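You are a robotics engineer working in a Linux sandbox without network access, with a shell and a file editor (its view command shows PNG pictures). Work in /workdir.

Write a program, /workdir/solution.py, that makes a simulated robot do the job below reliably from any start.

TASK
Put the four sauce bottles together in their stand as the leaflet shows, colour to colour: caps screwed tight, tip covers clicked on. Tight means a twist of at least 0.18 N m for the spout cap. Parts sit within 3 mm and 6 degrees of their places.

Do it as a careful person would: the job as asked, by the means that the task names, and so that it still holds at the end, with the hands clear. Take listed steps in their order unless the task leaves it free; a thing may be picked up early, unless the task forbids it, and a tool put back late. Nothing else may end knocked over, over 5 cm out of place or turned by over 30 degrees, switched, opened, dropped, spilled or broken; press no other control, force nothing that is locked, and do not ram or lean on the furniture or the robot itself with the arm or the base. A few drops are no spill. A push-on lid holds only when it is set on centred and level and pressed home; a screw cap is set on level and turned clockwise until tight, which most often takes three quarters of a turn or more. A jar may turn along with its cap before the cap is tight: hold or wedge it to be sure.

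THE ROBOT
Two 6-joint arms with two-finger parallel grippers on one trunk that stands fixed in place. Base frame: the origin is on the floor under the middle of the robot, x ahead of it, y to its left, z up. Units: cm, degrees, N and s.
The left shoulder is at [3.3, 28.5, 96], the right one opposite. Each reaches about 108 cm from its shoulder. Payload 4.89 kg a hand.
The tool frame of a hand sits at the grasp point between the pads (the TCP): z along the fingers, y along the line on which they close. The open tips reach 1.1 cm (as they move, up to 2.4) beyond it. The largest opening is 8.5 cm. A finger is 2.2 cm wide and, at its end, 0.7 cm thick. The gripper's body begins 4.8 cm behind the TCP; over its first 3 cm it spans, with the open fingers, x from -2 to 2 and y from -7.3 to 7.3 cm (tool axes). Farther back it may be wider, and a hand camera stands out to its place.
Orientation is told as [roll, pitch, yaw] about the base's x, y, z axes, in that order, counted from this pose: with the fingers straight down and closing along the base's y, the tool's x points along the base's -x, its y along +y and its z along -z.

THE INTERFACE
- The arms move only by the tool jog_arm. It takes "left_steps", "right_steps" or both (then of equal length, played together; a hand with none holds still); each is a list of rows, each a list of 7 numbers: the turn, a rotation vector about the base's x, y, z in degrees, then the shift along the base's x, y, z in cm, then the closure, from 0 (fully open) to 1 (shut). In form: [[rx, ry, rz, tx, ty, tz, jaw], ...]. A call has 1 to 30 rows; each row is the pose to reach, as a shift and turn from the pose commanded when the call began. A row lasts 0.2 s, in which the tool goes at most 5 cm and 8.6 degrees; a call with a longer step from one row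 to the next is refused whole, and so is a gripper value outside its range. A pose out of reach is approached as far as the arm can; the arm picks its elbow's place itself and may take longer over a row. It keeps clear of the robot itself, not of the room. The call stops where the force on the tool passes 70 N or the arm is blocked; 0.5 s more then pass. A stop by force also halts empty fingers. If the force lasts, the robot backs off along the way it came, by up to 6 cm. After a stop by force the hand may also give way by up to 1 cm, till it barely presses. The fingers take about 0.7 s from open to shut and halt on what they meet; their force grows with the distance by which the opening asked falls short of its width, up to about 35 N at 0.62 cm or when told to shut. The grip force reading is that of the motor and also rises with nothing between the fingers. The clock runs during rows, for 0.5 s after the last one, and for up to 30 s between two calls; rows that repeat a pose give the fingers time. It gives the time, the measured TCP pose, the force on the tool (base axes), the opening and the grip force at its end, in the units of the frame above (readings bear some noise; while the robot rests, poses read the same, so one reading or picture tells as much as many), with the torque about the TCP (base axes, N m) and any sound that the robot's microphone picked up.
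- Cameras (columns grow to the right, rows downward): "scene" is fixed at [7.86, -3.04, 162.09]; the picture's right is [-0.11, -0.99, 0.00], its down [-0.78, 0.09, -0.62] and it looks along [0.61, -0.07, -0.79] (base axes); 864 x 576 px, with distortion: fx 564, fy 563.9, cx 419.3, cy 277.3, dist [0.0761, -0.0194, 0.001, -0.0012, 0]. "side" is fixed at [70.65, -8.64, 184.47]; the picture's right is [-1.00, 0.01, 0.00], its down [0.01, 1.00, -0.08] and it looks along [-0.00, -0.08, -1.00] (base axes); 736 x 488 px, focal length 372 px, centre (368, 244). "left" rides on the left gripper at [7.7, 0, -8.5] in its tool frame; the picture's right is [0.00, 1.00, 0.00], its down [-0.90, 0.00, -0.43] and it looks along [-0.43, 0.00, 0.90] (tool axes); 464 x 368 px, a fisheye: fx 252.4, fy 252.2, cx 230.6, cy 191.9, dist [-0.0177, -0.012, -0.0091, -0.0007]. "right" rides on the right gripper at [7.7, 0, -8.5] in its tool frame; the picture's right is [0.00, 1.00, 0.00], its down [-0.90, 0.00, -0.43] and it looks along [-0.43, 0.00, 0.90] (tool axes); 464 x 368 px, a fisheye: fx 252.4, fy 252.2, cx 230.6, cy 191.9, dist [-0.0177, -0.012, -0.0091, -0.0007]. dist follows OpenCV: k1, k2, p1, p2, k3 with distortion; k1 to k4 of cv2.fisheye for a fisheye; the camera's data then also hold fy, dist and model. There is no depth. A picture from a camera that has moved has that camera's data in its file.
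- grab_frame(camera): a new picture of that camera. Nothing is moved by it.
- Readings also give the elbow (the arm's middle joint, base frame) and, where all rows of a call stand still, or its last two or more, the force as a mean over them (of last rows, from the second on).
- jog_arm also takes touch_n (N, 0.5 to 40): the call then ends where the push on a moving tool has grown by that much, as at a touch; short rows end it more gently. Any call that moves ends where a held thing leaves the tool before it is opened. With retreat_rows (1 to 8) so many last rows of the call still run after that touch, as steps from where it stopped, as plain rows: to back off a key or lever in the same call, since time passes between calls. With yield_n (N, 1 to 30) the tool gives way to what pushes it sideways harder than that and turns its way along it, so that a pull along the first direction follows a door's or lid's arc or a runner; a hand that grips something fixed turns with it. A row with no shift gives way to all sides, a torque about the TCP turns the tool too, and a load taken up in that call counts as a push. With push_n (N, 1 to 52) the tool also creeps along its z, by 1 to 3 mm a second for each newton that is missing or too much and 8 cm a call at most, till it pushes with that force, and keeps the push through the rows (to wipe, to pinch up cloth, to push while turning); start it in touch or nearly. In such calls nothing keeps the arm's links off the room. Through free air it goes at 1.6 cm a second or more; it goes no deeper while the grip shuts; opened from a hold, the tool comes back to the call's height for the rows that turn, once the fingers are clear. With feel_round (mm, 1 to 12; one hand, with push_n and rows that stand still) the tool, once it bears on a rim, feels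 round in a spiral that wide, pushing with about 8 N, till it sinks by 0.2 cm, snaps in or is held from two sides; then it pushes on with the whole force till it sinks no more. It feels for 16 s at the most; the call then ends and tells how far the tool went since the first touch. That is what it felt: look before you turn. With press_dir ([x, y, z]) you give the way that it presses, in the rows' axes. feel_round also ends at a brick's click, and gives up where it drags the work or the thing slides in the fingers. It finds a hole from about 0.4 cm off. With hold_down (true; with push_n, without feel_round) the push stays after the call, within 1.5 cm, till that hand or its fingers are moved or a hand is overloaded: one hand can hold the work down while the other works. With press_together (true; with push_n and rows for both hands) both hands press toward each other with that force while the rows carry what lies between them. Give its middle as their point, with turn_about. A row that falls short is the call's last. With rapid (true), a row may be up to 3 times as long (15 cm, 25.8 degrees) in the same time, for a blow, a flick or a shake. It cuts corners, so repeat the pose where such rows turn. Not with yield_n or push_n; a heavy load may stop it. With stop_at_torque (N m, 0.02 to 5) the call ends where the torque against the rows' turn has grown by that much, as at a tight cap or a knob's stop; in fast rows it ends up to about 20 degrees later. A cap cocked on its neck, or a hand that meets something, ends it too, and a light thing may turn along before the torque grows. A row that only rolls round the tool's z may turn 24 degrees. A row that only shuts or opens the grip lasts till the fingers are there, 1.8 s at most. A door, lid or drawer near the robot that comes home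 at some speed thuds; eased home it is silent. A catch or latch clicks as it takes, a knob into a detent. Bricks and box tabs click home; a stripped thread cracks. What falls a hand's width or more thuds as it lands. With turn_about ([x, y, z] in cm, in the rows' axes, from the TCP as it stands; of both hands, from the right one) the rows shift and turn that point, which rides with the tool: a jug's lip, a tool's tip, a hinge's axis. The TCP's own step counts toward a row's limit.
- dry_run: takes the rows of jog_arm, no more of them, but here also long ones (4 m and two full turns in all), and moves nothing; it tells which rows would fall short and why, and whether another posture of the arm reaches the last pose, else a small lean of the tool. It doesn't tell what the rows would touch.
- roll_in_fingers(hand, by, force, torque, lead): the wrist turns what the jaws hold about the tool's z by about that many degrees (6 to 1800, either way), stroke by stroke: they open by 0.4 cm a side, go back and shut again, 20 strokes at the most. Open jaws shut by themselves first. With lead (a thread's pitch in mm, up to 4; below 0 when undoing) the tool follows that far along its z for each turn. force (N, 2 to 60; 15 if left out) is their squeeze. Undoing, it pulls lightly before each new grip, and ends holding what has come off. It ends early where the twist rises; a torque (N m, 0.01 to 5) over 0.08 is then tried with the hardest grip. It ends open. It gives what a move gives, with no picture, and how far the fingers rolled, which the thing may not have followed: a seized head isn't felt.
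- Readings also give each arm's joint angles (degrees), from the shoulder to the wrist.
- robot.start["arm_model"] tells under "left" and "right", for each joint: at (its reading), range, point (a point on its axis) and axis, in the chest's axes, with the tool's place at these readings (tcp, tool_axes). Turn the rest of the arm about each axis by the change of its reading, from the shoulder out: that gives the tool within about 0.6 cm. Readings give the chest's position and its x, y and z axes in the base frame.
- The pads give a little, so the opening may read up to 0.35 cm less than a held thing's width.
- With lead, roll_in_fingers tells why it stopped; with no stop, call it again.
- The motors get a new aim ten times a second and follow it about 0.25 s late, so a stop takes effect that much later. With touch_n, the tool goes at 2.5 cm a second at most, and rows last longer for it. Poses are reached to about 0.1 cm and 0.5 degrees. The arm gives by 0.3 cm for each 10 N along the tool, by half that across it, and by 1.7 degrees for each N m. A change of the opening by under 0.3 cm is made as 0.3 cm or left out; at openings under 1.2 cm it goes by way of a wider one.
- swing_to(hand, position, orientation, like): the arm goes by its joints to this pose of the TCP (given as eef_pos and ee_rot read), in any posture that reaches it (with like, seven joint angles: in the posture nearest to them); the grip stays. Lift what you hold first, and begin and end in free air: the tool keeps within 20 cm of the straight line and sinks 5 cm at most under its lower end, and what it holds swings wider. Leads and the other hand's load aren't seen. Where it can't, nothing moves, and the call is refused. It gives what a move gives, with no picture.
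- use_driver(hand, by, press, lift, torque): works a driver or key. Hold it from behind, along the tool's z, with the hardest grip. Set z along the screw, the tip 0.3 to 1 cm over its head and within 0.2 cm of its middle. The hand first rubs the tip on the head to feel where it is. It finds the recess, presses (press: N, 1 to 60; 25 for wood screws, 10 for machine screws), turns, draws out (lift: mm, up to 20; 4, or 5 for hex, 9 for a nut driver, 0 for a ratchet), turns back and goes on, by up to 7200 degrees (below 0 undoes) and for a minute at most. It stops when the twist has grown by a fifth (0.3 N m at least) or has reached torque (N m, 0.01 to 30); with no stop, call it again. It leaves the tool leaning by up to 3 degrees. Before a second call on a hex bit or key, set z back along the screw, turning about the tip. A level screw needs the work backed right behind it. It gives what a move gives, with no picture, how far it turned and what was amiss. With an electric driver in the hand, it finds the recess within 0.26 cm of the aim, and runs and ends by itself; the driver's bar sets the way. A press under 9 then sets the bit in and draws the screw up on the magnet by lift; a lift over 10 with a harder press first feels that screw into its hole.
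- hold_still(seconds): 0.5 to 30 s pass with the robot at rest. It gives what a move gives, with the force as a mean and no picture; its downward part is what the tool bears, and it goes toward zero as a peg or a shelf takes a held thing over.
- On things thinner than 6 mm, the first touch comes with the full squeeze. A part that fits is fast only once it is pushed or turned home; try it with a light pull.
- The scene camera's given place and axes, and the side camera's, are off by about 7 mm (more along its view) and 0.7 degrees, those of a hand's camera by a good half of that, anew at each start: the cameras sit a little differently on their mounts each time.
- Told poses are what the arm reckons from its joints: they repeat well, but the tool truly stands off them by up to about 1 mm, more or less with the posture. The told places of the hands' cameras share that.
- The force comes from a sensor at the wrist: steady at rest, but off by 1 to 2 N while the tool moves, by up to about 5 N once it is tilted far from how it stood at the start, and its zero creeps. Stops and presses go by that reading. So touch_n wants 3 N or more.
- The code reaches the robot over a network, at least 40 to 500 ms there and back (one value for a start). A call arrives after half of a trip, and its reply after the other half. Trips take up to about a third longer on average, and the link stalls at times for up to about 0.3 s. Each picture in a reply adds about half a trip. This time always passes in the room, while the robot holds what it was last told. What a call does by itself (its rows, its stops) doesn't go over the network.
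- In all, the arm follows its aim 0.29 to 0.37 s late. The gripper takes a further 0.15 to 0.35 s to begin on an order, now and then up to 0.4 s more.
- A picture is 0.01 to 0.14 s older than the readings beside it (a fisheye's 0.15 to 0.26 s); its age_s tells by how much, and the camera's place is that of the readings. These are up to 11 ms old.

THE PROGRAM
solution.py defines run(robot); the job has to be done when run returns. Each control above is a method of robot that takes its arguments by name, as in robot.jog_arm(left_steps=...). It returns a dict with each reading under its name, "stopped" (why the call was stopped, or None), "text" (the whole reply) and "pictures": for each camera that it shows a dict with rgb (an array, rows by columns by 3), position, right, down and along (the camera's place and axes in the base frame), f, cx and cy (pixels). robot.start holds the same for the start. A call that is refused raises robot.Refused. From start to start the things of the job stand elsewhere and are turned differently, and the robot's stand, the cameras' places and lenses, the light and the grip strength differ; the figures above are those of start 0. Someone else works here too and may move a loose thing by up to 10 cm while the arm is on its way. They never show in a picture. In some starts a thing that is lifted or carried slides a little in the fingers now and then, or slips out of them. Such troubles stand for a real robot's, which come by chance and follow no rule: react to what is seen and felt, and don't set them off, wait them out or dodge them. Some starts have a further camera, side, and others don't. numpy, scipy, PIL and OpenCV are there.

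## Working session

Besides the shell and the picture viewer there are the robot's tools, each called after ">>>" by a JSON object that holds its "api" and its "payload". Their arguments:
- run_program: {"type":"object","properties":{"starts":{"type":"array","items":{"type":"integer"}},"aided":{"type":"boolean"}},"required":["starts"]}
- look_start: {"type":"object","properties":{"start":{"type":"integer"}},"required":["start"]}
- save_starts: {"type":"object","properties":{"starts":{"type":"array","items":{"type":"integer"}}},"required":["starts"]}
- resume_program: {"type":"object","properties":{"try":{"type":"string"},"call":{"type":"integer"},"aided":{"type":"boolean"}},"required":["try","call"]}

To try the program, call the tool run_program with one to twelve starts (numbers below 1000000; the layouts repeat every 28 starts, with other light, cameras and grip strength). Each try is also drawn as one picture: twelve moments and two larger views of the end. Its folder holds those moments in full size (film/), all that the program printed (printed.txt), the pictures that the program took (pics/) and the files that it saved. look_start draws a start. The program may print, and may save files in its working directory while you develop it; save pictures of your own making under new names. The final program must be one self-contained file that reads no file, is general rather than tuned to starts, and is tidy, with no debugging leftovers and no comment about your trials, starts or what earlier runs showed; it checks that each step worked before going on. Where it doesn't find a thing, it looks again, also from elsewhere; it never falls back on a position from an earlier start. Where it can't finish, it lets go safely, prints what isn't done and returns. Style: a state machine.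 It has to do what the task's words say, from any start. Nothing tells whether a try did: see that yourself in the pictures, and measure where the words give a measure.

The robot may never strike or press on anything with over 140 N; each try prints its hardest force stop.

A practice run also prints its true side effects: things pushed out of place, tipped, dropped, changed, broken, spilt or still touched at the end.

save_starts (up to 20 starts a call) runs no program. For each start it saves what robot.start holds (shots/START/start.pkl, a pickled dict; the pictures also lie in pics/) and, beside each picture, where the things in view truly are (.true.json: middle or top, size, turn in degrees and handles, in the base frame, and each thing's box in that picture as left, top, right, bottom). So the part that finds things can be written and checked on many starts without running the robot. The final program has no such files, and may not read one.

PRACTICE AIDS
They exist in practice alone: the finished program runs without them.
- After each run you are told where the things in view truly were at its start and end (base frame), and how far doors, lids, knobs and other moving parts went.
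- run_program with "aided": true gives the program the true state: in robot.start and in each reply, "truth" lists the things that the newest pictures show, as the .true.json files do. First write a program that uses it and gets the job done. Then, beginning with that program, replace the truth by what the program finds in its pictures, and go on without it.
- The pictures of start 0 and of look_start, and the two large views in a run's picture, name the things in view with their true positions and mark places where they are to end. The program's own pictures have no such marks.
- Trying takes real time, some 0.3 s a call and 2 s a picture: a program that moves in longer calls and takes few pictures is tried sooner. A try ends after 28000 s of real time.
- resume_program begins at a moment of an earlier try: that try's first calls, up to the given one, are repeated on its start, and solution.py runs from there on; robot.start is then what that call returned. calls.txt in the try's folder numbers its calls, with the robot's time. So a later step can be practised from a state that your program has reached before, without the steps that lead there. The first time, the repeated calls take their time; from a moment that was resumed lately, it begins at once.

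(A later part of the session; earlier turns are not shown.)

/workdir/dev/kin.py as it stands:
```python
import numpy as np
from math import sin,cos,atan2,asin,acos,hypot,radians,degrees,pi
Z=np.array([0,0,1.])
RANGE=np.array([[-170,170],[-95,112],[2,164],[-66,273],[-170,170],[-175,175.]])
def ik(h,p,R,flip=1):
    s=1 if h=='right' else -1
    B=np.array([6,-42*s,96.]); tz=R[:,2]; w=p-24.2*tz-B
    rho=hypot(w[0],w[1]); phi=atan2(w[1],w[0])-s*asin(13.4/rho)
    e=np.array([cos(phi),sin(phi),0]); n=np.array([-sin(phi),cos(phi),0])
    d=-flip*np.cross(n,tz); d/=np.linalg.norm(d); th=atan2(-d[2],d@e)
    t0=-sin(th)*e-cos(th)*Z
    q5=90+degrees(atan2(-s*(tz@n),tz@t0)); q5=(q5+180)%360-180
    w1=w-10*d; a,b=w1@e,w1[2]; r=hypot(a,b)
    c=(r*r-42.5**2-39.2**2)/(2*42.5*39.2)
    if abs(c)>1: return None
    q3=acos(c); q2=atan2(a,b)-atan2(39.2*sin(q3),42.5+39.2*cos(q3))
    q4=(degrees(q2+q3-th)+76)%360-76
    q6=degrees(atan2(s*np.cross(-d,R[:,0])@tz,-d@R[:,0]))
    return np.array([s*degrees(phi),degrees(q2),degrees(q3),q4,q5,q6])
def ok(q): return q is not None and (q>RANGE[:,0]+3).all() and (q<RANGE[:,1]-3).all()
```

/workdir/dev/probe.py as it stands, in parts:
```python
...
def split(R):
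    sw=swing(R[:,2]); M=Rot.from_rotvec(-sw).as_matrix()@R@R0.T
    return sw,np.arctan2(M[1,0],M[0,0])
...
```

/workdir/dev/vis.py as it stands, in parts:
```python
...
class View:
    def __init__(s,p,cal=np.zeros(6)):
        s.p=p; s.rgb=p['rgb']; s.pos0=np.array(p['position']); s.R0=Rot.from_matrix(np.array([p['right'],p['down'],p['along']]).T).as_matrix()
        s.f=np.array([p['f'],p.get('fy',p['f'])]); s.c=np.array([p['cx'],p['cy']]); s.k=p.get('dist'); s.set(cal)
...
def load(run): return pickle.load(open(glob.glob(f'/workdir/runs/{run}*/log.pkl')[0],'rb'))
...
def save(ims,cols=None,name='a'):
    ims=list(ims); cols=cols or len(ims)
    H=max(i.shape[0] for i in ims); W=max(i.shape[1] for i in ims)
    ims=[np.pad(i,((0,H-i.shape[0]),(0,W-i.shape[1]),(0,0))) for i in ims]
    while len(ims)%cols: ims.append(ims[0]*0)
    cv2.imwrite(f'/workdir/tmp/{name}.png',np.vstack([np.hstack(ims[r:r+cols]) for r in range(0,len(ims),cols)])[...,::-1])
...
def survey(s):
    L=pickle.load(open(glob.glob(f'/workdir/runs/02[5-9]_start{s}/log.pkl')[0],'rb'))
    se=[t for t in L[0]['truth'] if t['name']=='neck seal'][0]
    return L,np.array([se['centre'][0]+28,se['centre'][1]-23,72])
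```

View /workdir/tmp/a.png

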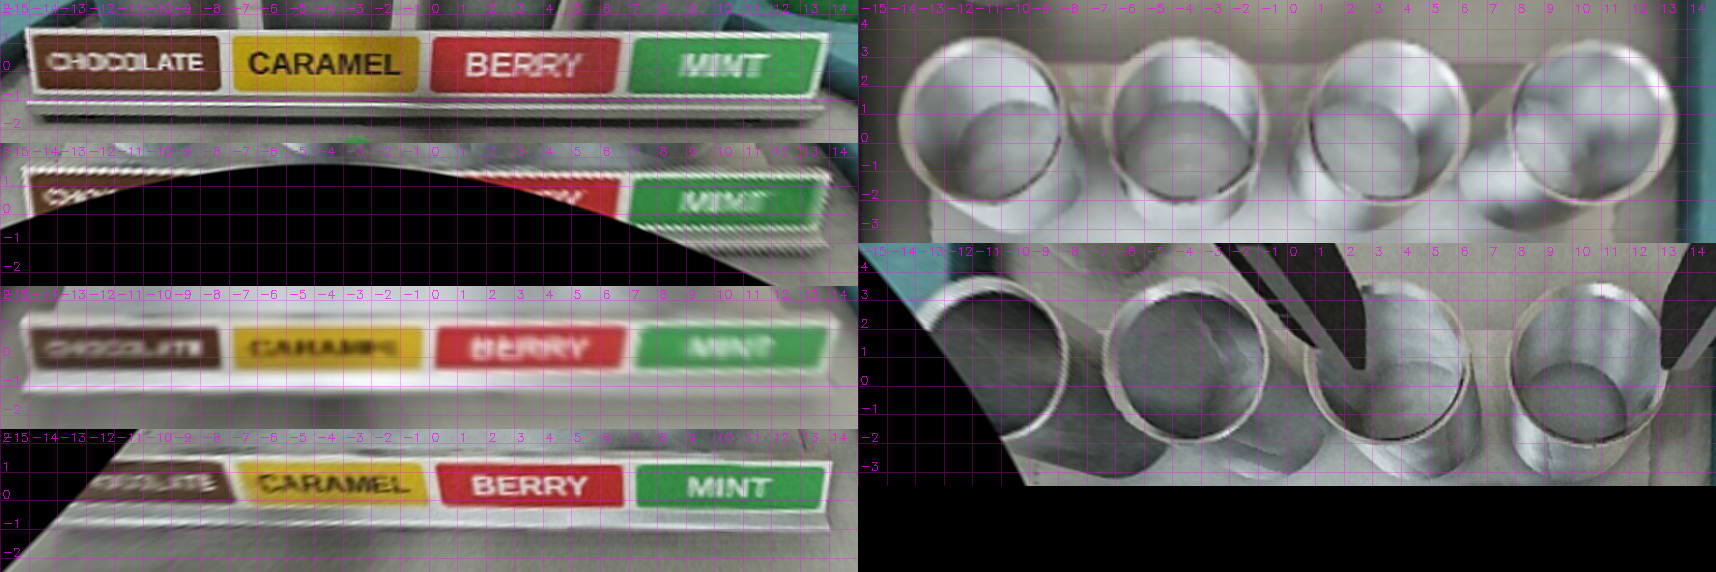

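```bash
mkdir -p /workdir/dev/src; cd /workdir/dev/src
cat > 1_base.py <<'E'
"""Put four sauce bottles together in their stand, colour to colour.

The program is a state machine (class Job). It surveys the table with the hand cameras and then
works through the leaflet: bottles, neck seals, drip valves, spout caps, tightening, tip covers.
Each part is looked at right before it is taken, again in the hand, and once more in its place.

Units are cm, degrees, N and N m. A pose is a pair (position, rotation matrix) in the base frame.
"""
from collections import namedtuple
from itertools import combinations, product
from math import acos, asin, atan2, cos, degrees, hypot, radians, sin, sqrt

import cv2
import numpy as np
from scipy.ndimage import map_coordinates
from scipy.optimize import least_squares
from scipy.spatial.transform import Rotation

HANDS = ("right", "left")
UP = np.array([0.0, 0.0, 1.0])
FLAT = np.array([1.0, 1.0, 0.0])


class Setback(Exception):
    """A step did not work; it may be tried again after a fresh look."""


# ---------------------------------------------------------------------------------- geometry

def norm(v):
    return np.linalg.norm(v, axis=-1)


def unit(v):
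    v = np.asarray(v, float)
    return v / (norm(v)[..., None] + 1e-12)


def heading(azimuth):
    return np.array([cos(radians(azimuth)), sin(radians(azimuth)), 0.0])


def azimuth_of(v):
    return degrees(atan2(v[1], v[0]))


def angle_between(a, b):
    return degrees(acos(np.clip(unit(a) @ unit(b), -1, 1)))


def turn(vector):
    """The rotation matrix of a rotation vector in degrees."""
    return cv2.Rodrigues(np.radians(np.asarray(vector, float)))[0]


def turn_vector(matrix):
    return Rotation.from_matrix(matrix).as_rotvec(degrees=True)


def swing(a, b):
    """The shortest rotation vector that takes direction a to direction b."""
    return unit(np.cross(a, b)) * angle_between(a, b)


def across(axis):
    """Two unit vectors at right angles to an axis and to each other."""
    first = unit(np.cross(axis, UP if abs(axis[2]) < 0.9 else [1.0, 0.0, 0.0]))
    return first, np.cross(axis, first)


def at_height(point, z):
    return np.array([point[0], point[1], z], float)


def grid(*ranges):
    """All points of a lattice, one per row."""
    return np.stack(np.meshgrid(*ranges, indexing="ij"), -1).reshape(-1, len(ranges))


def span(half, step):
    return np.arange(-round(half / step), round(half / step) + 1) * step


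def box_distance(offset, half):
    """The signed distance to a box, of points given from its middle along its axes."""
    excess = np.abs(offset) - half
    return norm(np.maximum(excess, 0)) + np.minimum(excess.max(-1), 0)


class Frame:
    """An origin with two level axes, u and v."""

    def __init__(self, origin, yaw):
        self.origin, self.yaw = np.asarray(origin, float), yaw
        self.u, self.v = heading(yaw), heading(yaw + 90)
        self.axes = np.array([self.u, self.v, UP])

    def point(self, local):
        return self.origin + np.asarray(local, float) @ self.axes

    def local(self, points):
        return (points - self.origin) @ self.axes.T


# --------------------------------------------------------------------------------- the robot

FINGERS_DOWN = np.diag([-1.0, 1.0, -1.0])
FULL_OPENING = 8.53
PAD_HALF_WIDTH, PAD_THICKNESS, PAD_LENGTH = 1.1, 0.7, 3.75
ARM_BASE = {"right": np.array([6.0, -42.0, 96.0]), "left": np.array([6.0, 42.0, 96.0])}
UPPER_ARM, FOREARM, WRIST_SIDE, WRIST_STEP, WRIST_TO_TCP = 42.5, 39.2, 13.4, 10.0, 24.2
JOINT_RANGE = np.array([[-165, 165], [-90, 107], [14, 159], [-61, 268], [20, 160], [-171, 171]])
CAMERA_PLACE = np.array([7.7, 0.0, -8.5])
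CAMERA_AXES = Rotation.from_matrix(np.array([[0, 1, 0], [-0.902, 0, -0.4316], [-0.4316, 0, 0.902]]).T).as_matrix()

Posture = namedtuple("Posture", "joints balls")


def aim(yaw, lean=0.0, toward=0.0):
    """A tool orientation: fingers down and turned by yaw, then leant toward an azimuth."""
    return turn(np.cross(heading(toward), UP) * lean) @ turn(UP * yaw) @ FINGERS_DOWN


def reach_of_tips(opening):
    """How far the finger tips stand beyond the TCP at an opening."""
    return sqrt(5.75 ** 2 - (opening / 2 - 0.55) ** 2) - 3.3


def posture(hand, position, rotation):
    """The joint angles of a pose and balls that fill the arm; None if it is out of reach."""
    side = 1 if hand == "right" else -1
    base, forward = ARM_BASE[hand], rotation[:, 2]
    wrist = position - WRIST_TO_TCP * forward - base
    radius = hypot(wrist[0], wrist[1])
    if radius < 25:
        return None
    pan = atan2(wrist[1], wrist[0]) - side * asin(WRIST_SIDE / radius)
    out, lateral = np.array([cos(pan), sin(pan), 0]), np.array([-sin(pan), cos(pan), 0])
    pitch = atan2(-(forward @ out), -forward[2])
    step = cos(pitch) * out - sin(pitch) * UP
    inner = wrist - WRIST_STEP * step
    ahead, above = inner @ out, inner[2]
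    bend = (ahead ** 2 + above ** 2 - UPPER_ARM ** 2 - FOREARM ** 2) / (2 * UPPER_ARM * FOREARM)
    if abs(bend) > 1:
        return None
    elbow = acos(bend)
    lift = atan2(ahead, above) - atan2(FOREARM * sin(elbow), UPPER_ARM + FOREARM * cos(elbow))
    joints = np.degrees([side * pan, lift, elbow, lift + elbow - pitch, acos(side * forward @ lateral),
                         atan2(side * step @ rotation[:, 1], -step @ rotation[:, 0])])
    if (joints < JOINT_RANGE[:, 0]).any() or (joints > JOINT_RANGE[:, 1]).any():
        return None
    end = ahead * out + above * UP
    knee = UPPER_ARM * (sin(lift) * out + cos(lift) * UP)
    centres = [wrist - 5 * step, inner, inner - 3 * step, (inner + end) / 2, end - 3 * side * lateral,
               end, end + (knee - end) / 6, end + (knee - end) / 3]
    return Posture(joints, np.c_[base + np.array(centres), np.full(len(centres), 4.8)])


def hand_balls(opening):
    """Balls (x, y, z, radius) in the tool frame that outline the hand at an opening."""
    inner, tip = opening / 2, reach_of_tips(opening)
    finger = [(x, inner + y, tip - back, 0.0) for x in (-PAD_HALF_WIDTH, 0, PAD_HALF_WIDTH)
              for y, back in ((0, 0), (0.7, 0), (0, 1.2), (1.3, 0.65), (0, 2.4), (1.3, 1.8), (1.3, 3))]
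    for x in (-0.8, 0.8):
        finger += [(x, inner + 1.0, tip - 4.9, 1.0), (x, (inner + 2.3) / 2, tip / 2 - 6.5, 1.1)]
        for share in (0, 0.33, 0.67, 1):
            finger.append((x * 0.8, (1 - share) * (inner + 2.45) + share * 6.3,
                           (1 - share) * (tip - 5.1) - share * 8.4, 0.8))
    finger += [(0, 1.2, -6.5, 1.8), (0, 3.2, -8.7, 1.8)]
    body = [(0, 0, z, 4.1) for z in (-13, -16, -19, -22, -25, -27)]
    body += [(0, 0, -9, 2.2), (2.6, 0, -11.3, 1.3), (5.2, 0, -11.5, 1.0), (8.1, 0, -10, 1.9),
             (-4.3, 0.7, -9.7, 1.8), (-4.3, -0.7, -9.7, 1.8), (-4.2, 0, -11.3, 2.0)]
    return np.array(finger + [(x, -y, z, r) for x, y, z, r in finger] + body)


def placed(balls, position, rotation):
    """Balls of the tool frame in the base frame."""
    return np.c_[position + balls[:, :3] @ rotation.T, balls[:, 3]]


E
cat > 2_parts.py <<'E'
# --------------------------------------------------------------------------------- the parts

class Shape:
    """A solid of revolution, given by its outline as (radius, height) corners."""

    STEP, BORDER = 0.04, 1.0

    def __init__(self, outline):
        self.outline = np.array(outline, float)
        self.radius, self.height = self.outline.max(0)
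        self.size = hypot(self.radius, self.height / 2)
        radii = np.arange(0, self.radius + self.BORDER, self.STEP)
        heights = np.arange(-self.BORDER, self.height + self.BORDER, self.STEP)
        closed = self.outline
        if closed[0, 0] == 0:
            closed = np.vstack([closed[1:-1], closed[-2:0:-1] * [-1, 1]])
        closed = closed.astype(np.float32)
        self.field = np.array([[-cv2.pointPolygonTest(closed, (r, h), True) for h in heights] for r in radii])
        self.limit = np.array([[0, -self.BORDER], [radii[-1], heights[-1]]])

    def distance(self, radius, height):
        """The signed distance to the surface."""
        r, h = np.minimum(radius, self.limit[1, 0]), np.clip(height, *self.limit[:, 1])
        inside = map_coordinates(self.field, [r / self.STEP, (h + self.BORDER) / self.STEP], order=1, mode="nearest")
        return inside + np.hypot(radius - r, height - h)


BOTTLE_HEIGHT, SHOULDER, NECK_RADIUS, MOUTH_RADIUS = 13.0, 11.2, 1.7, 1.45
LABEL_BAND = (5.7, 9.7)
SEAL_RADIUS, SEAL_CORD = 2.05, 0.25
SHAPES = {
    "bottle": Shape([(0, 0), (2.5, 0), (2.5, SHOULDER), (NECK_RADIUS, SHOULDER), (NECK_RADIUS, BOTTLE_HEIGHT),
                     (0, BOTTLE_HEIGHT)]),
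    "seal": Shape([(SEAL_RADIUS + SEAL_CORD * cos(a), SEAL_CORD + SEAL_CORD * sin(a))
                   for a in np.radians(np.arange(0, 360, 45))]),
    "valve": Shape([(0, 0), (1.42, 0), (1.42, 0.6), (1.75, 0.6), (1.75, 0.85), (0.6, 0.85), (0.6, 1.95), (0, 1.95)]),
    "cap": Shape([(0, 0), (2.25, 0), (2.25, 2.25), (1.7, 2.75), (1.2, 2.75), (0.6, 4.65), (0.33, 4.65), (0.33, 5.5),
                  (0, 5.5)]),
    "cover": Shape([(0, 0), (0.7, 0), (0.7, 1.5), (0.5, 1.8), (0, 1.8)]),
}
SAUCES = ("brown", "yellow", "red", "green")

TABLE_TOP, TABLE_DEPTH = 72.0, 76.0
TRAY_FLOOR, TRAY_RIM, RIM_WIDTH, RIB_TOP = 72.6, 73.3, 0.9, 73.4
STAND_HALF, CUP_FLOOR, CUP_RIM, CUP_RADII = np.array([14.4, 5.0, 2.4]), 73.0, 76.8, (2.65, 2.9)
CUPS = np.array([[u, 0.7, 0.0] for u in (-10.65, -3.55, 3.55, 10.65)])
STAND_LABELS = np.array([[u, -4.2, 2.35] for u in CUPS[:, 0]])
LEAFLET_WIDTH, LEAFLET_LENGTH, LEAFLET_LEAN, LEAFLET_FOOT = 42.0, 30.0, 25.0, 20.0


class Part:
    """A part with its middle and its axis, which points up once the part is in its place."""

    def __init__(self, kind, colour, middle, axis=UP):
        self.kind, self.colour, self.shape = kind, colour, SHAPES[kind]
        self.middle, self.axis = np.array(middle, float), unit(axis)

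    def __str__(self):
        return f"{self.colour} {self.kind}"

    def moved(self, middle, axis=None):
        return Part(self.kind, self.colour, middle, self.axis if axis is None else axis)

    def carried(self, position, rotation):
        """The part that is given in a tool's frame, in the base frame."""
        return self.moved(position + rotation @ self.middle, rotation @ self.axis)

    def relative_to(self, position, rotation):
        return self.moved(rotation.T @ (self.middle - position), rotation.T @ self.axis)

    def point(self, height):
        """The point on the axis at a height over the part's own base."""
        return self.middle + self.axis * (height - self.shape.height / 2)

    @property
    def top(self):
        return self.point(self.shape.height)

    @property
    def tilt(self):
        return angle_between(self.axis, UP)

    @property
    def lowest(self):
        radii, heights = self.shape.outline.T
        slope = sqrt(max(0.0, 1 - self.axis[2] ** 2))
        return self.point(0)[2] + (heights * self.axis[2] - radii * slope).min()

    def resting_on(self, floor):
        return self.moved(self.middle + UP * (floor - self.lowest))

    def distance(self, points):
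        offset = points - self.point(0)
        height = offset @ self.axis
        return self.shape.distance(np.sqrt(np.maximum((offset ** 2).sum(-1) - height ** 2, 0)), height)

    def miss(self, origin, rays):
        """By how much each ray passes the part; below zero where it goes through."""
        along = (rays @ (self.middle - origin))[:, None]
        for count, half in ((21, self.shape.size), (9, self.shape.size / 10)):
            along = along + np.linspace(-half, half, count)
            distance = self.distance(origin + along[..., None] * rays[:, None])
            along = np.take_along_axis(along, distance.argmin(1)[:, None], 1)
        return distance.min(1)

    def balls(self):
        """Points on the outline, as balls without a radius."""
        first, second = across(self.axis)
        rim = [first * cos(a) + second * sin(a) for a in np.radians(np.arange(0, 360, 45))]
        rings = [(r, h) for r, h in self.shape.outline if r > 0]
        if self.kind == "bottle":
            rings += [(self.shape.radius, h) for h in (2.5, 5, 7.5)]
        return np.array([[*(self.point(h) + r * way), 0.0] for r, h in rings for way in rim])


class Room:
    """What is known of the table and of the things on it."""

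    def __init__(self):
        self.table = None
        self.table_width = None
        self.stand = None
        self.order = None
        self.leaflet = None
        self.trays = []
        self.ribs = []
        self.loose = []
        self.fitted = {}

    @property
    def parts(self):
        return self.loose + list(self.fitted.values())

    def cup(self, colour):
        return at_height(self.stand.point(CUPS[self.order.index(colour)]), CUP_FLOOR)

    def floor_under(self, point):
        on_tray = any((np.abs(frame.local(point)[:2]) < half).all() for frame, half in self.trays)
        return TRAY_FLOOR if on_tray else TABLE_TOP

    def inside_table(self, points):
        """How far points lie inside the table's outline."""
        half = np.array([self.table_width, TABLE_DEPTH]) / 2
        return -box_distance(self.table.local(points)[..., :2] - half, half)

    def to_walls(self, points):
        local = self.table.local(points)
        return np.minimum(self.table_width - local[..., 0], TABLE_DEPTH - local[..., 1])

    def to_leaflet(self, points):
        u, v, z = np.moveaxis(self.leaflet.local(points), -1, 0)
        lean = radians(LEAFLET_LEAN)
        excess = np.stack([np.abs(u) - LEAFLET_WIDTH / 2, np.maximum(z * sin(lean) - v * cos(lean), v - LEAFLET_FOOT),
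                           z - LEAFLET_LENGTH * cos(lean)], -1)
        return norm(np.maximum(excess, 0)) + np.minimum(excess.max(-1), 0)

    def to_stand(self, points):
        local = self.stand.local(points)
        return np.minimum(box_distance(local - [0, 0, 1.6], [*STAND_HALF[:2], 1.6]),
                          box_distance(local - [0, CUPS[0, 1], STAND_HALF[2]], [13.6, CUP_RADII[1], STAND_HALF[2]]))

    def to_ground(self, points):
        """The distance to the table top, the trays and their ribs."""
        height = points[..., 2]
        nearest = height - TABLE_TOP
        for frame, half in self.trays:
            outside = box_distance(frame.local(points)[..., :2], half)
            for beside, top in ((outside, TRAY_FLOOR), (np.abs(outside + RIM_WIDTH / 2) - RIM_WIDTH / 2, TRAY_RIM)):
                over = height - top
                nearest = np.minimum(nearest, np.hypot(np.maximum(beside, 0), np.maximum(over, 0))
                                     + np.minimum(np.maximum(beside, over), 0))
        for frame in self.ribs:
            nearest = np.minimum(nearest, box_distance(frame.local(points), [1.4, 2.8, RIB_TOP - TABLE_TOP]))
        return nearest


E
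cat > 3_vision.py <<'E'
# ------------------------------------------------------------------------------------ vision

# Straight stretches of the fully open gripper's outline (tool frame, the side y > 0), and how
# many points are taken along each.
GRIPPER_EDGES = (
    ((1.05, 4.33, 0.90), (1.07, 4.90, 0.93), 3), ((-1.00, 4.26, 1.11), (1.00, 4.25, 1.10), 5),
    ((-1.05, 4.26, -2.50), (-1.05, 4.26, 0.80), 7), ((0.80, 5.52, -0.88), (0.90, 5.50, -2.57), 4),
    ((0.84, 6.09, -3.18), (0.91, 6.52, -3.42), 3), ((1.28, 7.28, -4.40), (1.26, 7.10, -5.93), 6),
    ((1.24, 0.71, -4.91), (1.25, 1.26, -4.92), 4), ((1.18, 1.55, -5.10), (1.12, 1.56, -5.28), 2),
)
HUES = {"red": (-20, 10), "brown": (10, 35), "yellow": (35, 70), "green": (100, 162), "teal": (162, 200),
        "blue": (200, 235)}
WIDEST_VIEW = 56.0

Blob = namedtuple("Blob", "ray solid_angle pixels")


def sample(image, pixels):
    return map_coordinates(image, [pixels[..., 1], pixels[..., 0]], order=1, mode="nearest")


class Lens:
    """The fisheye of a hand camera, and how it truly sits on its mount."""

    def __init__(self, picture):
        self.focal = np.array([picture["f"], picture.get("fy", picture["f"])])
        self.centre = np.array([picture["cx"], picture["cy"]])
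        self.bend = picture["dist"]
        self.size = np.array(picture["rgb"].shape[1::-1])
        self.mount = np.zeros(6)
        self.white = np.ones(3, np.float32)
        offset = (np.moveaxis(np.indices(self.size), 0, -1).swapaxes(0, 1) - self.centre) / self.focal
        angles = np.linspace(0, 1.35, 600)
        angle = np.interp(norm(offset), self.stretch(angles), angles)
        self.rays = np.dstack([unit(offset) * np.sin(angle)[..., None], np.cos(angle)])
        self.field = angle < radians(WIDEST_VIEW)
        self.field[[0, -1]] = self.field[:, [0, -1]] = False

    def stretch(self, angle):
        return angle * (1 + sum(k * angle ** (2 * n + 2) for n, k in enumerate(self.bend)))

    def project(self, points):
        """Pixels of points in the camera's own frame."""
        radius = norm(points[..., :2]) + 1e-9
        angle = np.minimum(np.arctan2(radius, points[..., 2]), 1.35)
        return self.centre + self.focal * points[..., :2] * (self.stretch(angle) / radius)[..., None]

    def project_tool(self, points, mount=None):
        """Pixels of points in the tool frame."""
        mount = self.mount if mount is None else mount
        return self.project(((points - CAMERA_PLACE) @ CAMERA_AXES - mount[:3]) @ turn(mount[3:]))

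    def calibrate(self, pictures):
        """Find the mount from the open gripper's outline, and the colour cast from grey things."""
        pixels = np.concatenate([p["rgb"][20:230:3, 60:400:3].reshape(-1, 3) for p in pictures]).astype(float)
        brightest = pixels.max(1)
        grey = pixels[(pixels.min(1) > 0.78 * brightest) & (brightest > 80) & (brightest < 240)]
        self.white = np.median(grey / grey.mean(1, keepdims=True), 0).astype(np.float32)

        image = np.max([p["rgb"].mean(-1) for p in pictures], 0)
        points, ways = [], []
        for (start, end, count), side in product(GRIPPER_EDGES, (1, -1)):
            start, end = np.multiply(start, [1, side, 1]), np.multiply(end, [1, side, 1])
            points += [start + (end - start) * (n + 0.5) / count for n in range(count)]
            ways += [(end - start) * side] * count
        points = np.array(points)
        tangents = unit(self.project_tool(points + 1e-3 * np.array(ways)) - self.project_tool(points))
        outward = tangents[:, ::-1] * [1, -1]

        def contrast(mount):
            spots = self.project_tool(points, mount)
            return (sample(image, spots + 3 * outward) - sample(image, spots - 3 * outward)).mean()

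        mount = max(grid(span(1, 0.1), span(1, 0.1), span(1.2, 0.3), [0], [0], [0]), key=contrast)
        for reach in (6, 4, 3):
            spots, steps = self.project_tool(points, mount), span(reach, 0.25)
            profile = sample(image, spots[:, None] + steps[:, None] * outward[:, None])
            rise, steps = profile[:, 6:] - profile[:, :-6], steps[3:-3]
            weight = np.maximum(rise - rise.max(1, keepdims=True) / 2, 0)
            weight *= np.abs(steps - steps[rise.argmax(1), None]) < 2
            edges = spots + outward * (weight @ steps / (weight.sum(1) + 1e-9))[:, None]
            clear = (rise.max(1) > 12) & (spots[:, 1] < self.size[1] - 4)

            def errors(trial):
                return np.r_[((self.project_tool(points, trial) - edges) * outward).sum(1)[clear], trial[3:] * 0.8]

            mount = least_squares(errors, mount, loss="soft_l1", f_scale=0.4).x
        self.mount = mount

    def gripper_mask(self, opening):
        """The pixels that the hand's own fingers and palm cover."""
        inner, tip = opening / 2, reach_of_tips(opening)
        pad = grid([-1.1, 0, 1.1], [inner, inner + 0.7], [tip - 0.1, tip - 2, tip - 4])
        backing = grid([-1.0, 1.0], [inner + 0.7, inner + 1.35], [tip - 0.6, tip - 2, tip - 4])
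        links = np.vstack([grid([-1.9, 1.9], [inner + 0.2, inner + 1.5, inner + 3.2], [tip - 4.1]),
                           grid([-1.9, 1.9], [1.0, 4.0, 7.2], [-8.0])])
        palm = grid([-1.5, 1.5], [-3.2, -1.6, 0], [-4.8, -7.5])
        mask = np.zeros(self.size[::-1], np.uint8)
        for corners, side in product((pad, backing, links, palm), (1, -1)):
            hull = cv2.convexHull(self.project_tool(corners * [1, side, 1]).round().astype(np.int32))
            cv2.fillConvexPoly(mask, hull, 1)
        return cv2.dilate(mask, np.ones((3, 3), np.uint8)) > 0


class View:
    """A hand camera's picture, with its pixels sorted by colour."""

    def __init__(self, picture, lens, opening):
        told = Rotation.from_matrix(np.array([picture["right"], picture["down"], picture["along"]]).T).as_matrix()
        self.lens = lens
        self.origin = picture["position"] + told @ lens.mount[:3]
        self.axes = told @ turn(lens.mount[3:])
        self.open = lens.field & ~lens.gripper_mask(opening)
        self.rgb = cv2.GaussianBlur(picture["rgb"].astype(np.float32), (0, 0), 0.6) / lens.white
        self.light = np.log(self.rgb[..., 1:].mean(-1) + 12)
        hue, saturation, value = cv2.split(cv2.cvtColor(self.rgb, cv2.COLOR_RGB2HSV))
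        hue = (hue + 30) % 360 - 30
        strong = (saturation > 0.3) & (saturation * value > 9) & self.open
        self.colours = {name: strong & (hue >= low) & (hue < high) for name, (low, high) in HUES.items()}

    def project(self, points):
        return self.lens.project((points - self.origin) @ self.axes)

    def rays(self, pixels):
        return self.lens.rays[pixels[..., 1], pixels[..., 0]] @ self.axes.T

    def read(self, mask, points):
        """A mask's values where points appear; False outside the picture."""
        pixels = np.clip(self.project(points).round().astype(int), 0, self.lens.size - 1)
        return mask[pixels[..., 1], pixels[..., 0]] & self.lens.field[pixels[..., 1], pixels[..., 0]]

    def shows(self, points):
        return self.read(self.open, points)

    def scale(self, point):
        """Centimetres per pixel at a point."""
        return norm(point - self.origin) / self.lens.focal[0]

    def on_level(self, ray, z):
        return self.origin + ray * (z - self.origin[2]) / min(ray[2], -0.05)

    def blobs(self, colour, least=5):
        mask = cv2.morphologyEx(self.colours[colour].astype(np.uint8), cv2.MORPH_OPEN, np.ones((2, 2), np.uint8),
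                                iterations=1)
        mask = np.roll(mask, (-1, -1), (0, 1)) | mask
        _, labels, stats, _ = cv2.connectedComponentsWithStats(mask & self.colours[colour], connectivity=4)
        found = []
        for label, (left, top, width, height, area) in enumerate(stats):
            if label and area >= least:
                pixels = np.argwhere(labels[top:top + height, left:left + width] == label)[:, ::-1] + [left, top]
                found.append(Blob(unit(self.rays(pixels).mean(0)), area / self.lens.focal.prod(), pixels))
        return found


E
cat > ../build.sh <<'E'
#!/bin/bash
cd /workdir; cat dev/src/[0-9]*.py > dev/sol.py
E
chmod +x ../build.sh; ../build.sh; cd /workdir; cat > tmp/t1.py <<'E'
import sys,time; sys.path.insert(0,'/workdir/dev')
t=time.time(); import sol as S; print('import',time.time()-t)
from vis import *
import kin
rng=np.random.default_rng(0); n=0
for k in range(2000):
    h=S.HANDS[k%2]; p=rng.uniform([30,-50,75],[100,40,110]); R=S.aim(rng.uniform(-180,180),rng.uniform(0,70),rng.uniform(-180,180))
    a=S.posture(h,p,R); b=kin.ik(h,p,R)
    if a is not None: n+=1; assert abs(a.joints-b).max()<1e-6,(a.joints,b)
print(n); import probe; print(abs(probe.Ry(20,30,50)-S.aim(20,30,50)).max(), probe.tip(3),S.reach_of_tips(3))
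L,O=survey(31); E=[e for e in L if e['cam']=='right']; lens=S.Lens(E[0]['pic']); t=time.time(); lens.calibrate([e['pic'] for e in E]); print(lens.mount.round(2),time.time()-t)
def show(v):
    im=(v.rgb*0.5).astype('u1'); im[~v.open]//=3; im[~v.open,2]+=60
    for c,k in dict(red=(255,0,0),brown=(160,90,0),yellow=(255,255,0),green=(0,255,0),teal=(0,130,130),blue=(0,100,255)).items(): im[v.colours[c]]=k
    return im
out=[show(S.View(e['pic'],lens,8.53)) for e in E[1:]]
l0=S.Lens(E[0]['pic']); l0.calibrate([pickle.load(open('shots/0/start.pkl','rb'))['pictures']['right']])
for e in [load('023')[i] for i in(0,4)]+[load('013')[0]]: out.append(show(S.View(e['pic'],l0,e['read']['right_opening'])))
save(out,3)
E
python tmp/t1.py
```

```text
import 0.7917740345001221Traceback (most recent call last):
  File "/workdir/tmp/t1.py", line 8, in <module>
    a=S.posture(h,p,R); b=kin.ik(h,p,R)
                          ~~~~~~^^^^^^^
  File "/workdir/dev/kin.py", line 8, in ik
    rho=hypot(w[0],w[1]); phi=atan2(w[1],w[0])-s*asin(13.4/rho)
                                                 ~~~~^^^^^^^^^^
ValueError: math domain error
```

View /workdir/tmp/a.png

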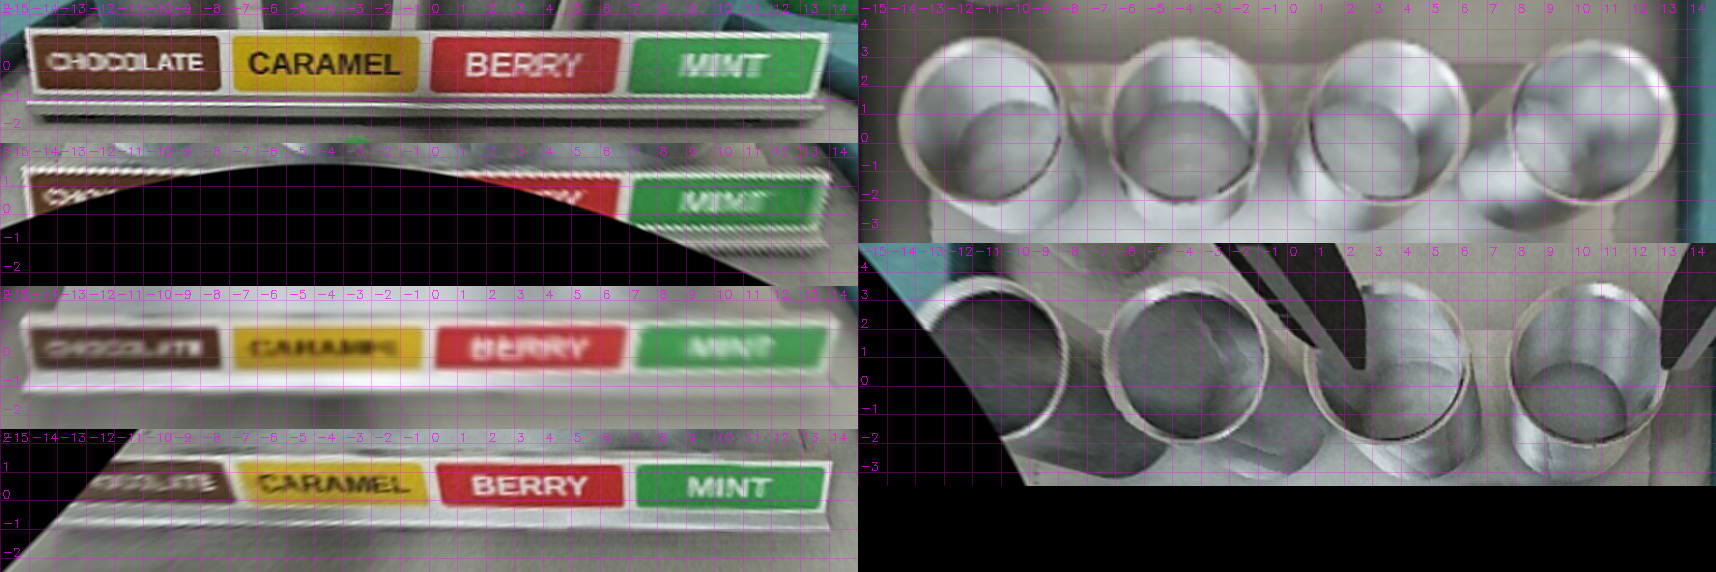

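```bash
cd /workdir; ls; ls dev dev/src tmp | head -100; cat dev/build.sh; cat dev/src/1_base.py
```

```text
dev
pics
runs
shots
solution.py
start0
tmp
dev:
__pycache__
ba.py
build.sh
crop.py
kin.py
learnhand.py
mont.py
p.sh
probe.py
sol.py
src
vis.py

dev/src:
1_base.py
2_parts.py
3_vision.py

tmp:
a.png
b.png
col.py
leaf0.png
list.py
list2.py
m0.png
m12.png
m4.png
m8.png
o0.png
o14.png
ortho.py
strip.py
t.py
t1.py
#!/bin/bash
cd /workdir; cat dev/src/[0-9]*.py > dev/sol.py
"""Put four sauce bottles together in their stand, colour to colour.

The program is a state machine (class Job). It surveys the table with the hand cameras and then
works through the leaflet: bottles, neck seals, drip valves, spout caps, tightening, tip covers.
Each part is looked at right before it is taken, again in the hand, and once more in its place.

Units are cm, degrees, N and N m. A pose is a pair (position, rotation matrix) in the base frame.
"""
from collections import namedtuple
from itertools import combinations, product
from math import acos, asin, atan2, cos, degrees, hypot, radians, sin, sqrt

import cv2
import numpy as np
from scipy.ndimage import map_coordinates
from scipy.optimize import least_squares
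from scipy.spatial.transform import Rotation

HANDS = ("right", "left")
UP = np.array([0.0, 0.0, 1.0])
FLAT = np.array([1.0, 1.0, 0.0])


class Setback(Exception):
    """A step did not work; it may be tried again after a fresh look."""


# ---------------------------------------------------------------------------------- geometry

def norm(v):
    return np.linalg.norm(v, axis=-1)


def unit(v):
    v = np.asarray(v, float)
    return v / (norm(v)[..., None] + 1e-12)


def heading(azimuth):
    return np.array([cos(radians(azimuth)), sin(radians(azimuth)), 0.0])


def azimuth_of(v):
    return degrees(atan2(v[1], v[0]))


def angle_between(a, b):
    return degrees(acos(np.clip(unit(a) @ unit(b), -1, 1)))


def turn(vector):
    """The rotation matrix of a rotation vector in degrees."""
    return cv2.Rodrigues(np.radians(np.asarray(vector, float)))[0]


def turn_vector(matrix):
    return Rotation.from_matrix(matrix).as_rotvec(degrees=True)


def swing(a, b):
    """The shortest rotation vector that takes direction a to direction b."""
    return unit(np.cross(a, b)) * angle_between(a, b)


def across(axis):
    """Two unit vectors at right angles to an axis and to each other."""
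    first = unit(np.cross(axis, UP if abs(axis[2]) < 0.9 else [1.0, 0.0, 0.0]))
    return first, np.cross(axis, first)


def at_height(point, z):
    return np.array([point[0], point[1], z], float)


def grid(*ranges):
    """All points of a lattice, one per row."""
    return np.stack(np.meshgrid(*ranges, indexing="ij"), -1).reshape(-1, len(ranges))


def span(half, step):
    return np.arange(-round(half / step), round(half / step) + 1) * step


def box_distance(offset, half):
    """The signed distance to a box, of points given from its middle along its axes."""
    excess = np.abs(offset) - half
    return norm(np.maximum(excess, 0)) + np.minimum(excess.max(-1), 0)


class Frame:
    """An origin with two level axes, u and v."""

    def __init__(self, origin, yaw):
        self.origin, self.yaw = np.asarray(origin, float), yaw
        self.u, self.v = heading(yaw), heading(yaw + 90)
        self.axes = np.array([self.u, self.v, UP])

    def point(self, local):
        return self.origin + np.asarray(local, float) @ self.axes

    def local(self, points):
        return (points - self.origin) @ self.axes.T


# --------------------------------------------------------------------------------- the robot

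FINGERS_DOWN = np.diag([-1.0, 1.0, -1.0])
FULL_OPENING = 8.53
PAD_HALF_WIDTH, PAD_THICKNESS, PAD_LENGTH = 1.1, 0.7, 3.75
ARM_BASE = {"right": np.array([6.0, -42.0, 96.0]), "left": np.array([6.0, 42.0, 96.0])}
UPPER_ARM, FOREARM, WRIST_SIDE, WRIST_STEP, WRIST_TO_TCP = 42.5, 39.2, 13.4, 10.0, 24.2
JOINT_RANGE = np.array([[-165, 165], [-90, 107], [14, 159], [-61, 268], [20, 160], [-171, 171]])
CAMERA_PLACE = np.array([7.7, 0.0, -8.5])
CAMERA_AXES = Rotation.from_matrix(np.array([[0, 1, 0], [-0.902, 0, -0.4316], [-0.4316, 0, 0.902]]).T).as_matrix()

Posture = namedtuple("Posture", "joints balls")


def aim(yaw, lean=0.0, toward=0.0):
    """A tool orientation: fingers down and turned by yaw, then leant toward an azimuth."""
    return turn(np.cross(heading(toward), UP) * lean) @ turn(UP * yaw) @ FINGERS_DOWN


def reach_of_tips(opening):
    """How far the finger tips stand beyond the TCP at an opening."""
    return sqrt(5.75 ** 2 - (opening / 2 - 0.55) ** 2) - 3.3


def posture(hand, position, rotation):
    """The joint angles of a pose and balls that fill the arm; None if it is out of reach."""
    side = 1 if hand == "right" else -1
    base, forward = ARM_BASE[hand], rotation[:, 2]
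    wrist = position - WRIST_TO_TCP * forward - base
    radius = hypot(wrist[0], wrist[1])
    if radius < 25:
        return None
    pan = atan2(wrist[1], wrist[0]) - side * asin(WRIST_SIDE / radius)
    out, lateral = np.array([cos(pan), sin(pan), 0]), np.array([-sin(pan), cos(pan), 0])
    pitch = atan2(-(forward @ out), -forward[2])
    step = cos(pitch) * out - sin(pitch) * UP
    inner = wrist - WRIST_STEP * step
    ahead, above = inner @ out, inner[2]
    bend = (ahead ** 2 + above ** 2 - UPPER_ARM ** 2 - FOREARM ** 2) / (2 * UPPER_ARM * FOREARM)
    if abs(bend) > 1:
        return None
    elbow = acos(bend)
    lift = atan2(ahead, above) - atan2(FOREARM * sin(elbow), UPPER_ARM + FOREARM * cos(elbow))
    joints = np.degrees([side * pan, lift, elbow, lift + elbow - pitch, acos(side * forward @ lateral),
                         atan2(side * step @ rotation[:, 1], -step @ rotation[:, 0])])
    if (joints < JOINT_RANGE[:, 0]).any() or (joints > JOINT_RANGE[:, 1]).any():
        return None
    end = ahead * out + above * UP
    knee = UPPER_ARM * (sin(lift) * out + cos(lift) * UP)
    centres = [wrist - 5 * step, inner, inner - 3 * step, (inner + end) / 2, end - 3 * side * lateral,
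               end, end + (knee - end) / 6, end + (knee - end) / 3]
    return Posture(joints, np.c_[base + np.array(centres), np.full(len(centres), 4.8)])


def hand_balls(opening):
    """Balls (x, y, z, radius) in the tool frame that outline the hand at an opening."""
    inner, tip = opening / 2, reach_of_tips(opening)
    finger = [(x, inner + y, tip - back, 0.0) for x in (-PAD_HALF_WIDTH, 0, PAD_HALF_WIDTH)
              for y, back in ((0, 0), (0.7, 0), (0, 1.2), (1.3, 0.65), (0, 2.4), (1.3, 1.8), (1.3, 3))]
    for x in (-0.8, 0.8):
        finger += [(x, inner + 1.0, tip - 4.9, 1.0), (x, (inner + 2.3) / 2, tip / 2 - 6.5, 1.1)]
        for share in (0, 0.33, 0.67, 1):
            finger.append((x * 0.8, (1 - share) * (inner + 2.45) + share * 6.3,
                           (1 - share) * (tip - 5.1) - share * 8.4, 0.8))
    finger += [(0, 1.2, -6.5, 1.8), (0, 3.2, -8.7, 1.8)]
    body = [(0, 0, z, 4.1) for z in (-13, -16, -19, -22, -25, -27)]
    body += [(0, 0, -9, 2.2), (2.6, 0, -11.3, 1.3), (5.2, 0, -11.5, 1.0), (8.1, 0, -10, 1.9),
             (-4.3, 0.7, -9.7, 1.8), (-4.3, -0.7, -9.7, 1.8), (-4.2, 0, -11.3, 2.0)]
    return np.array(finger + [(x, -y, z, r) for x, y, z, r in finger] + body)


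def placed(balls, position, rotation):
    """Balls of the tool frame in the base frame."""
    return np.c_[position + balls[:, :3] @ rotation.T, balls[:, 3]]
```

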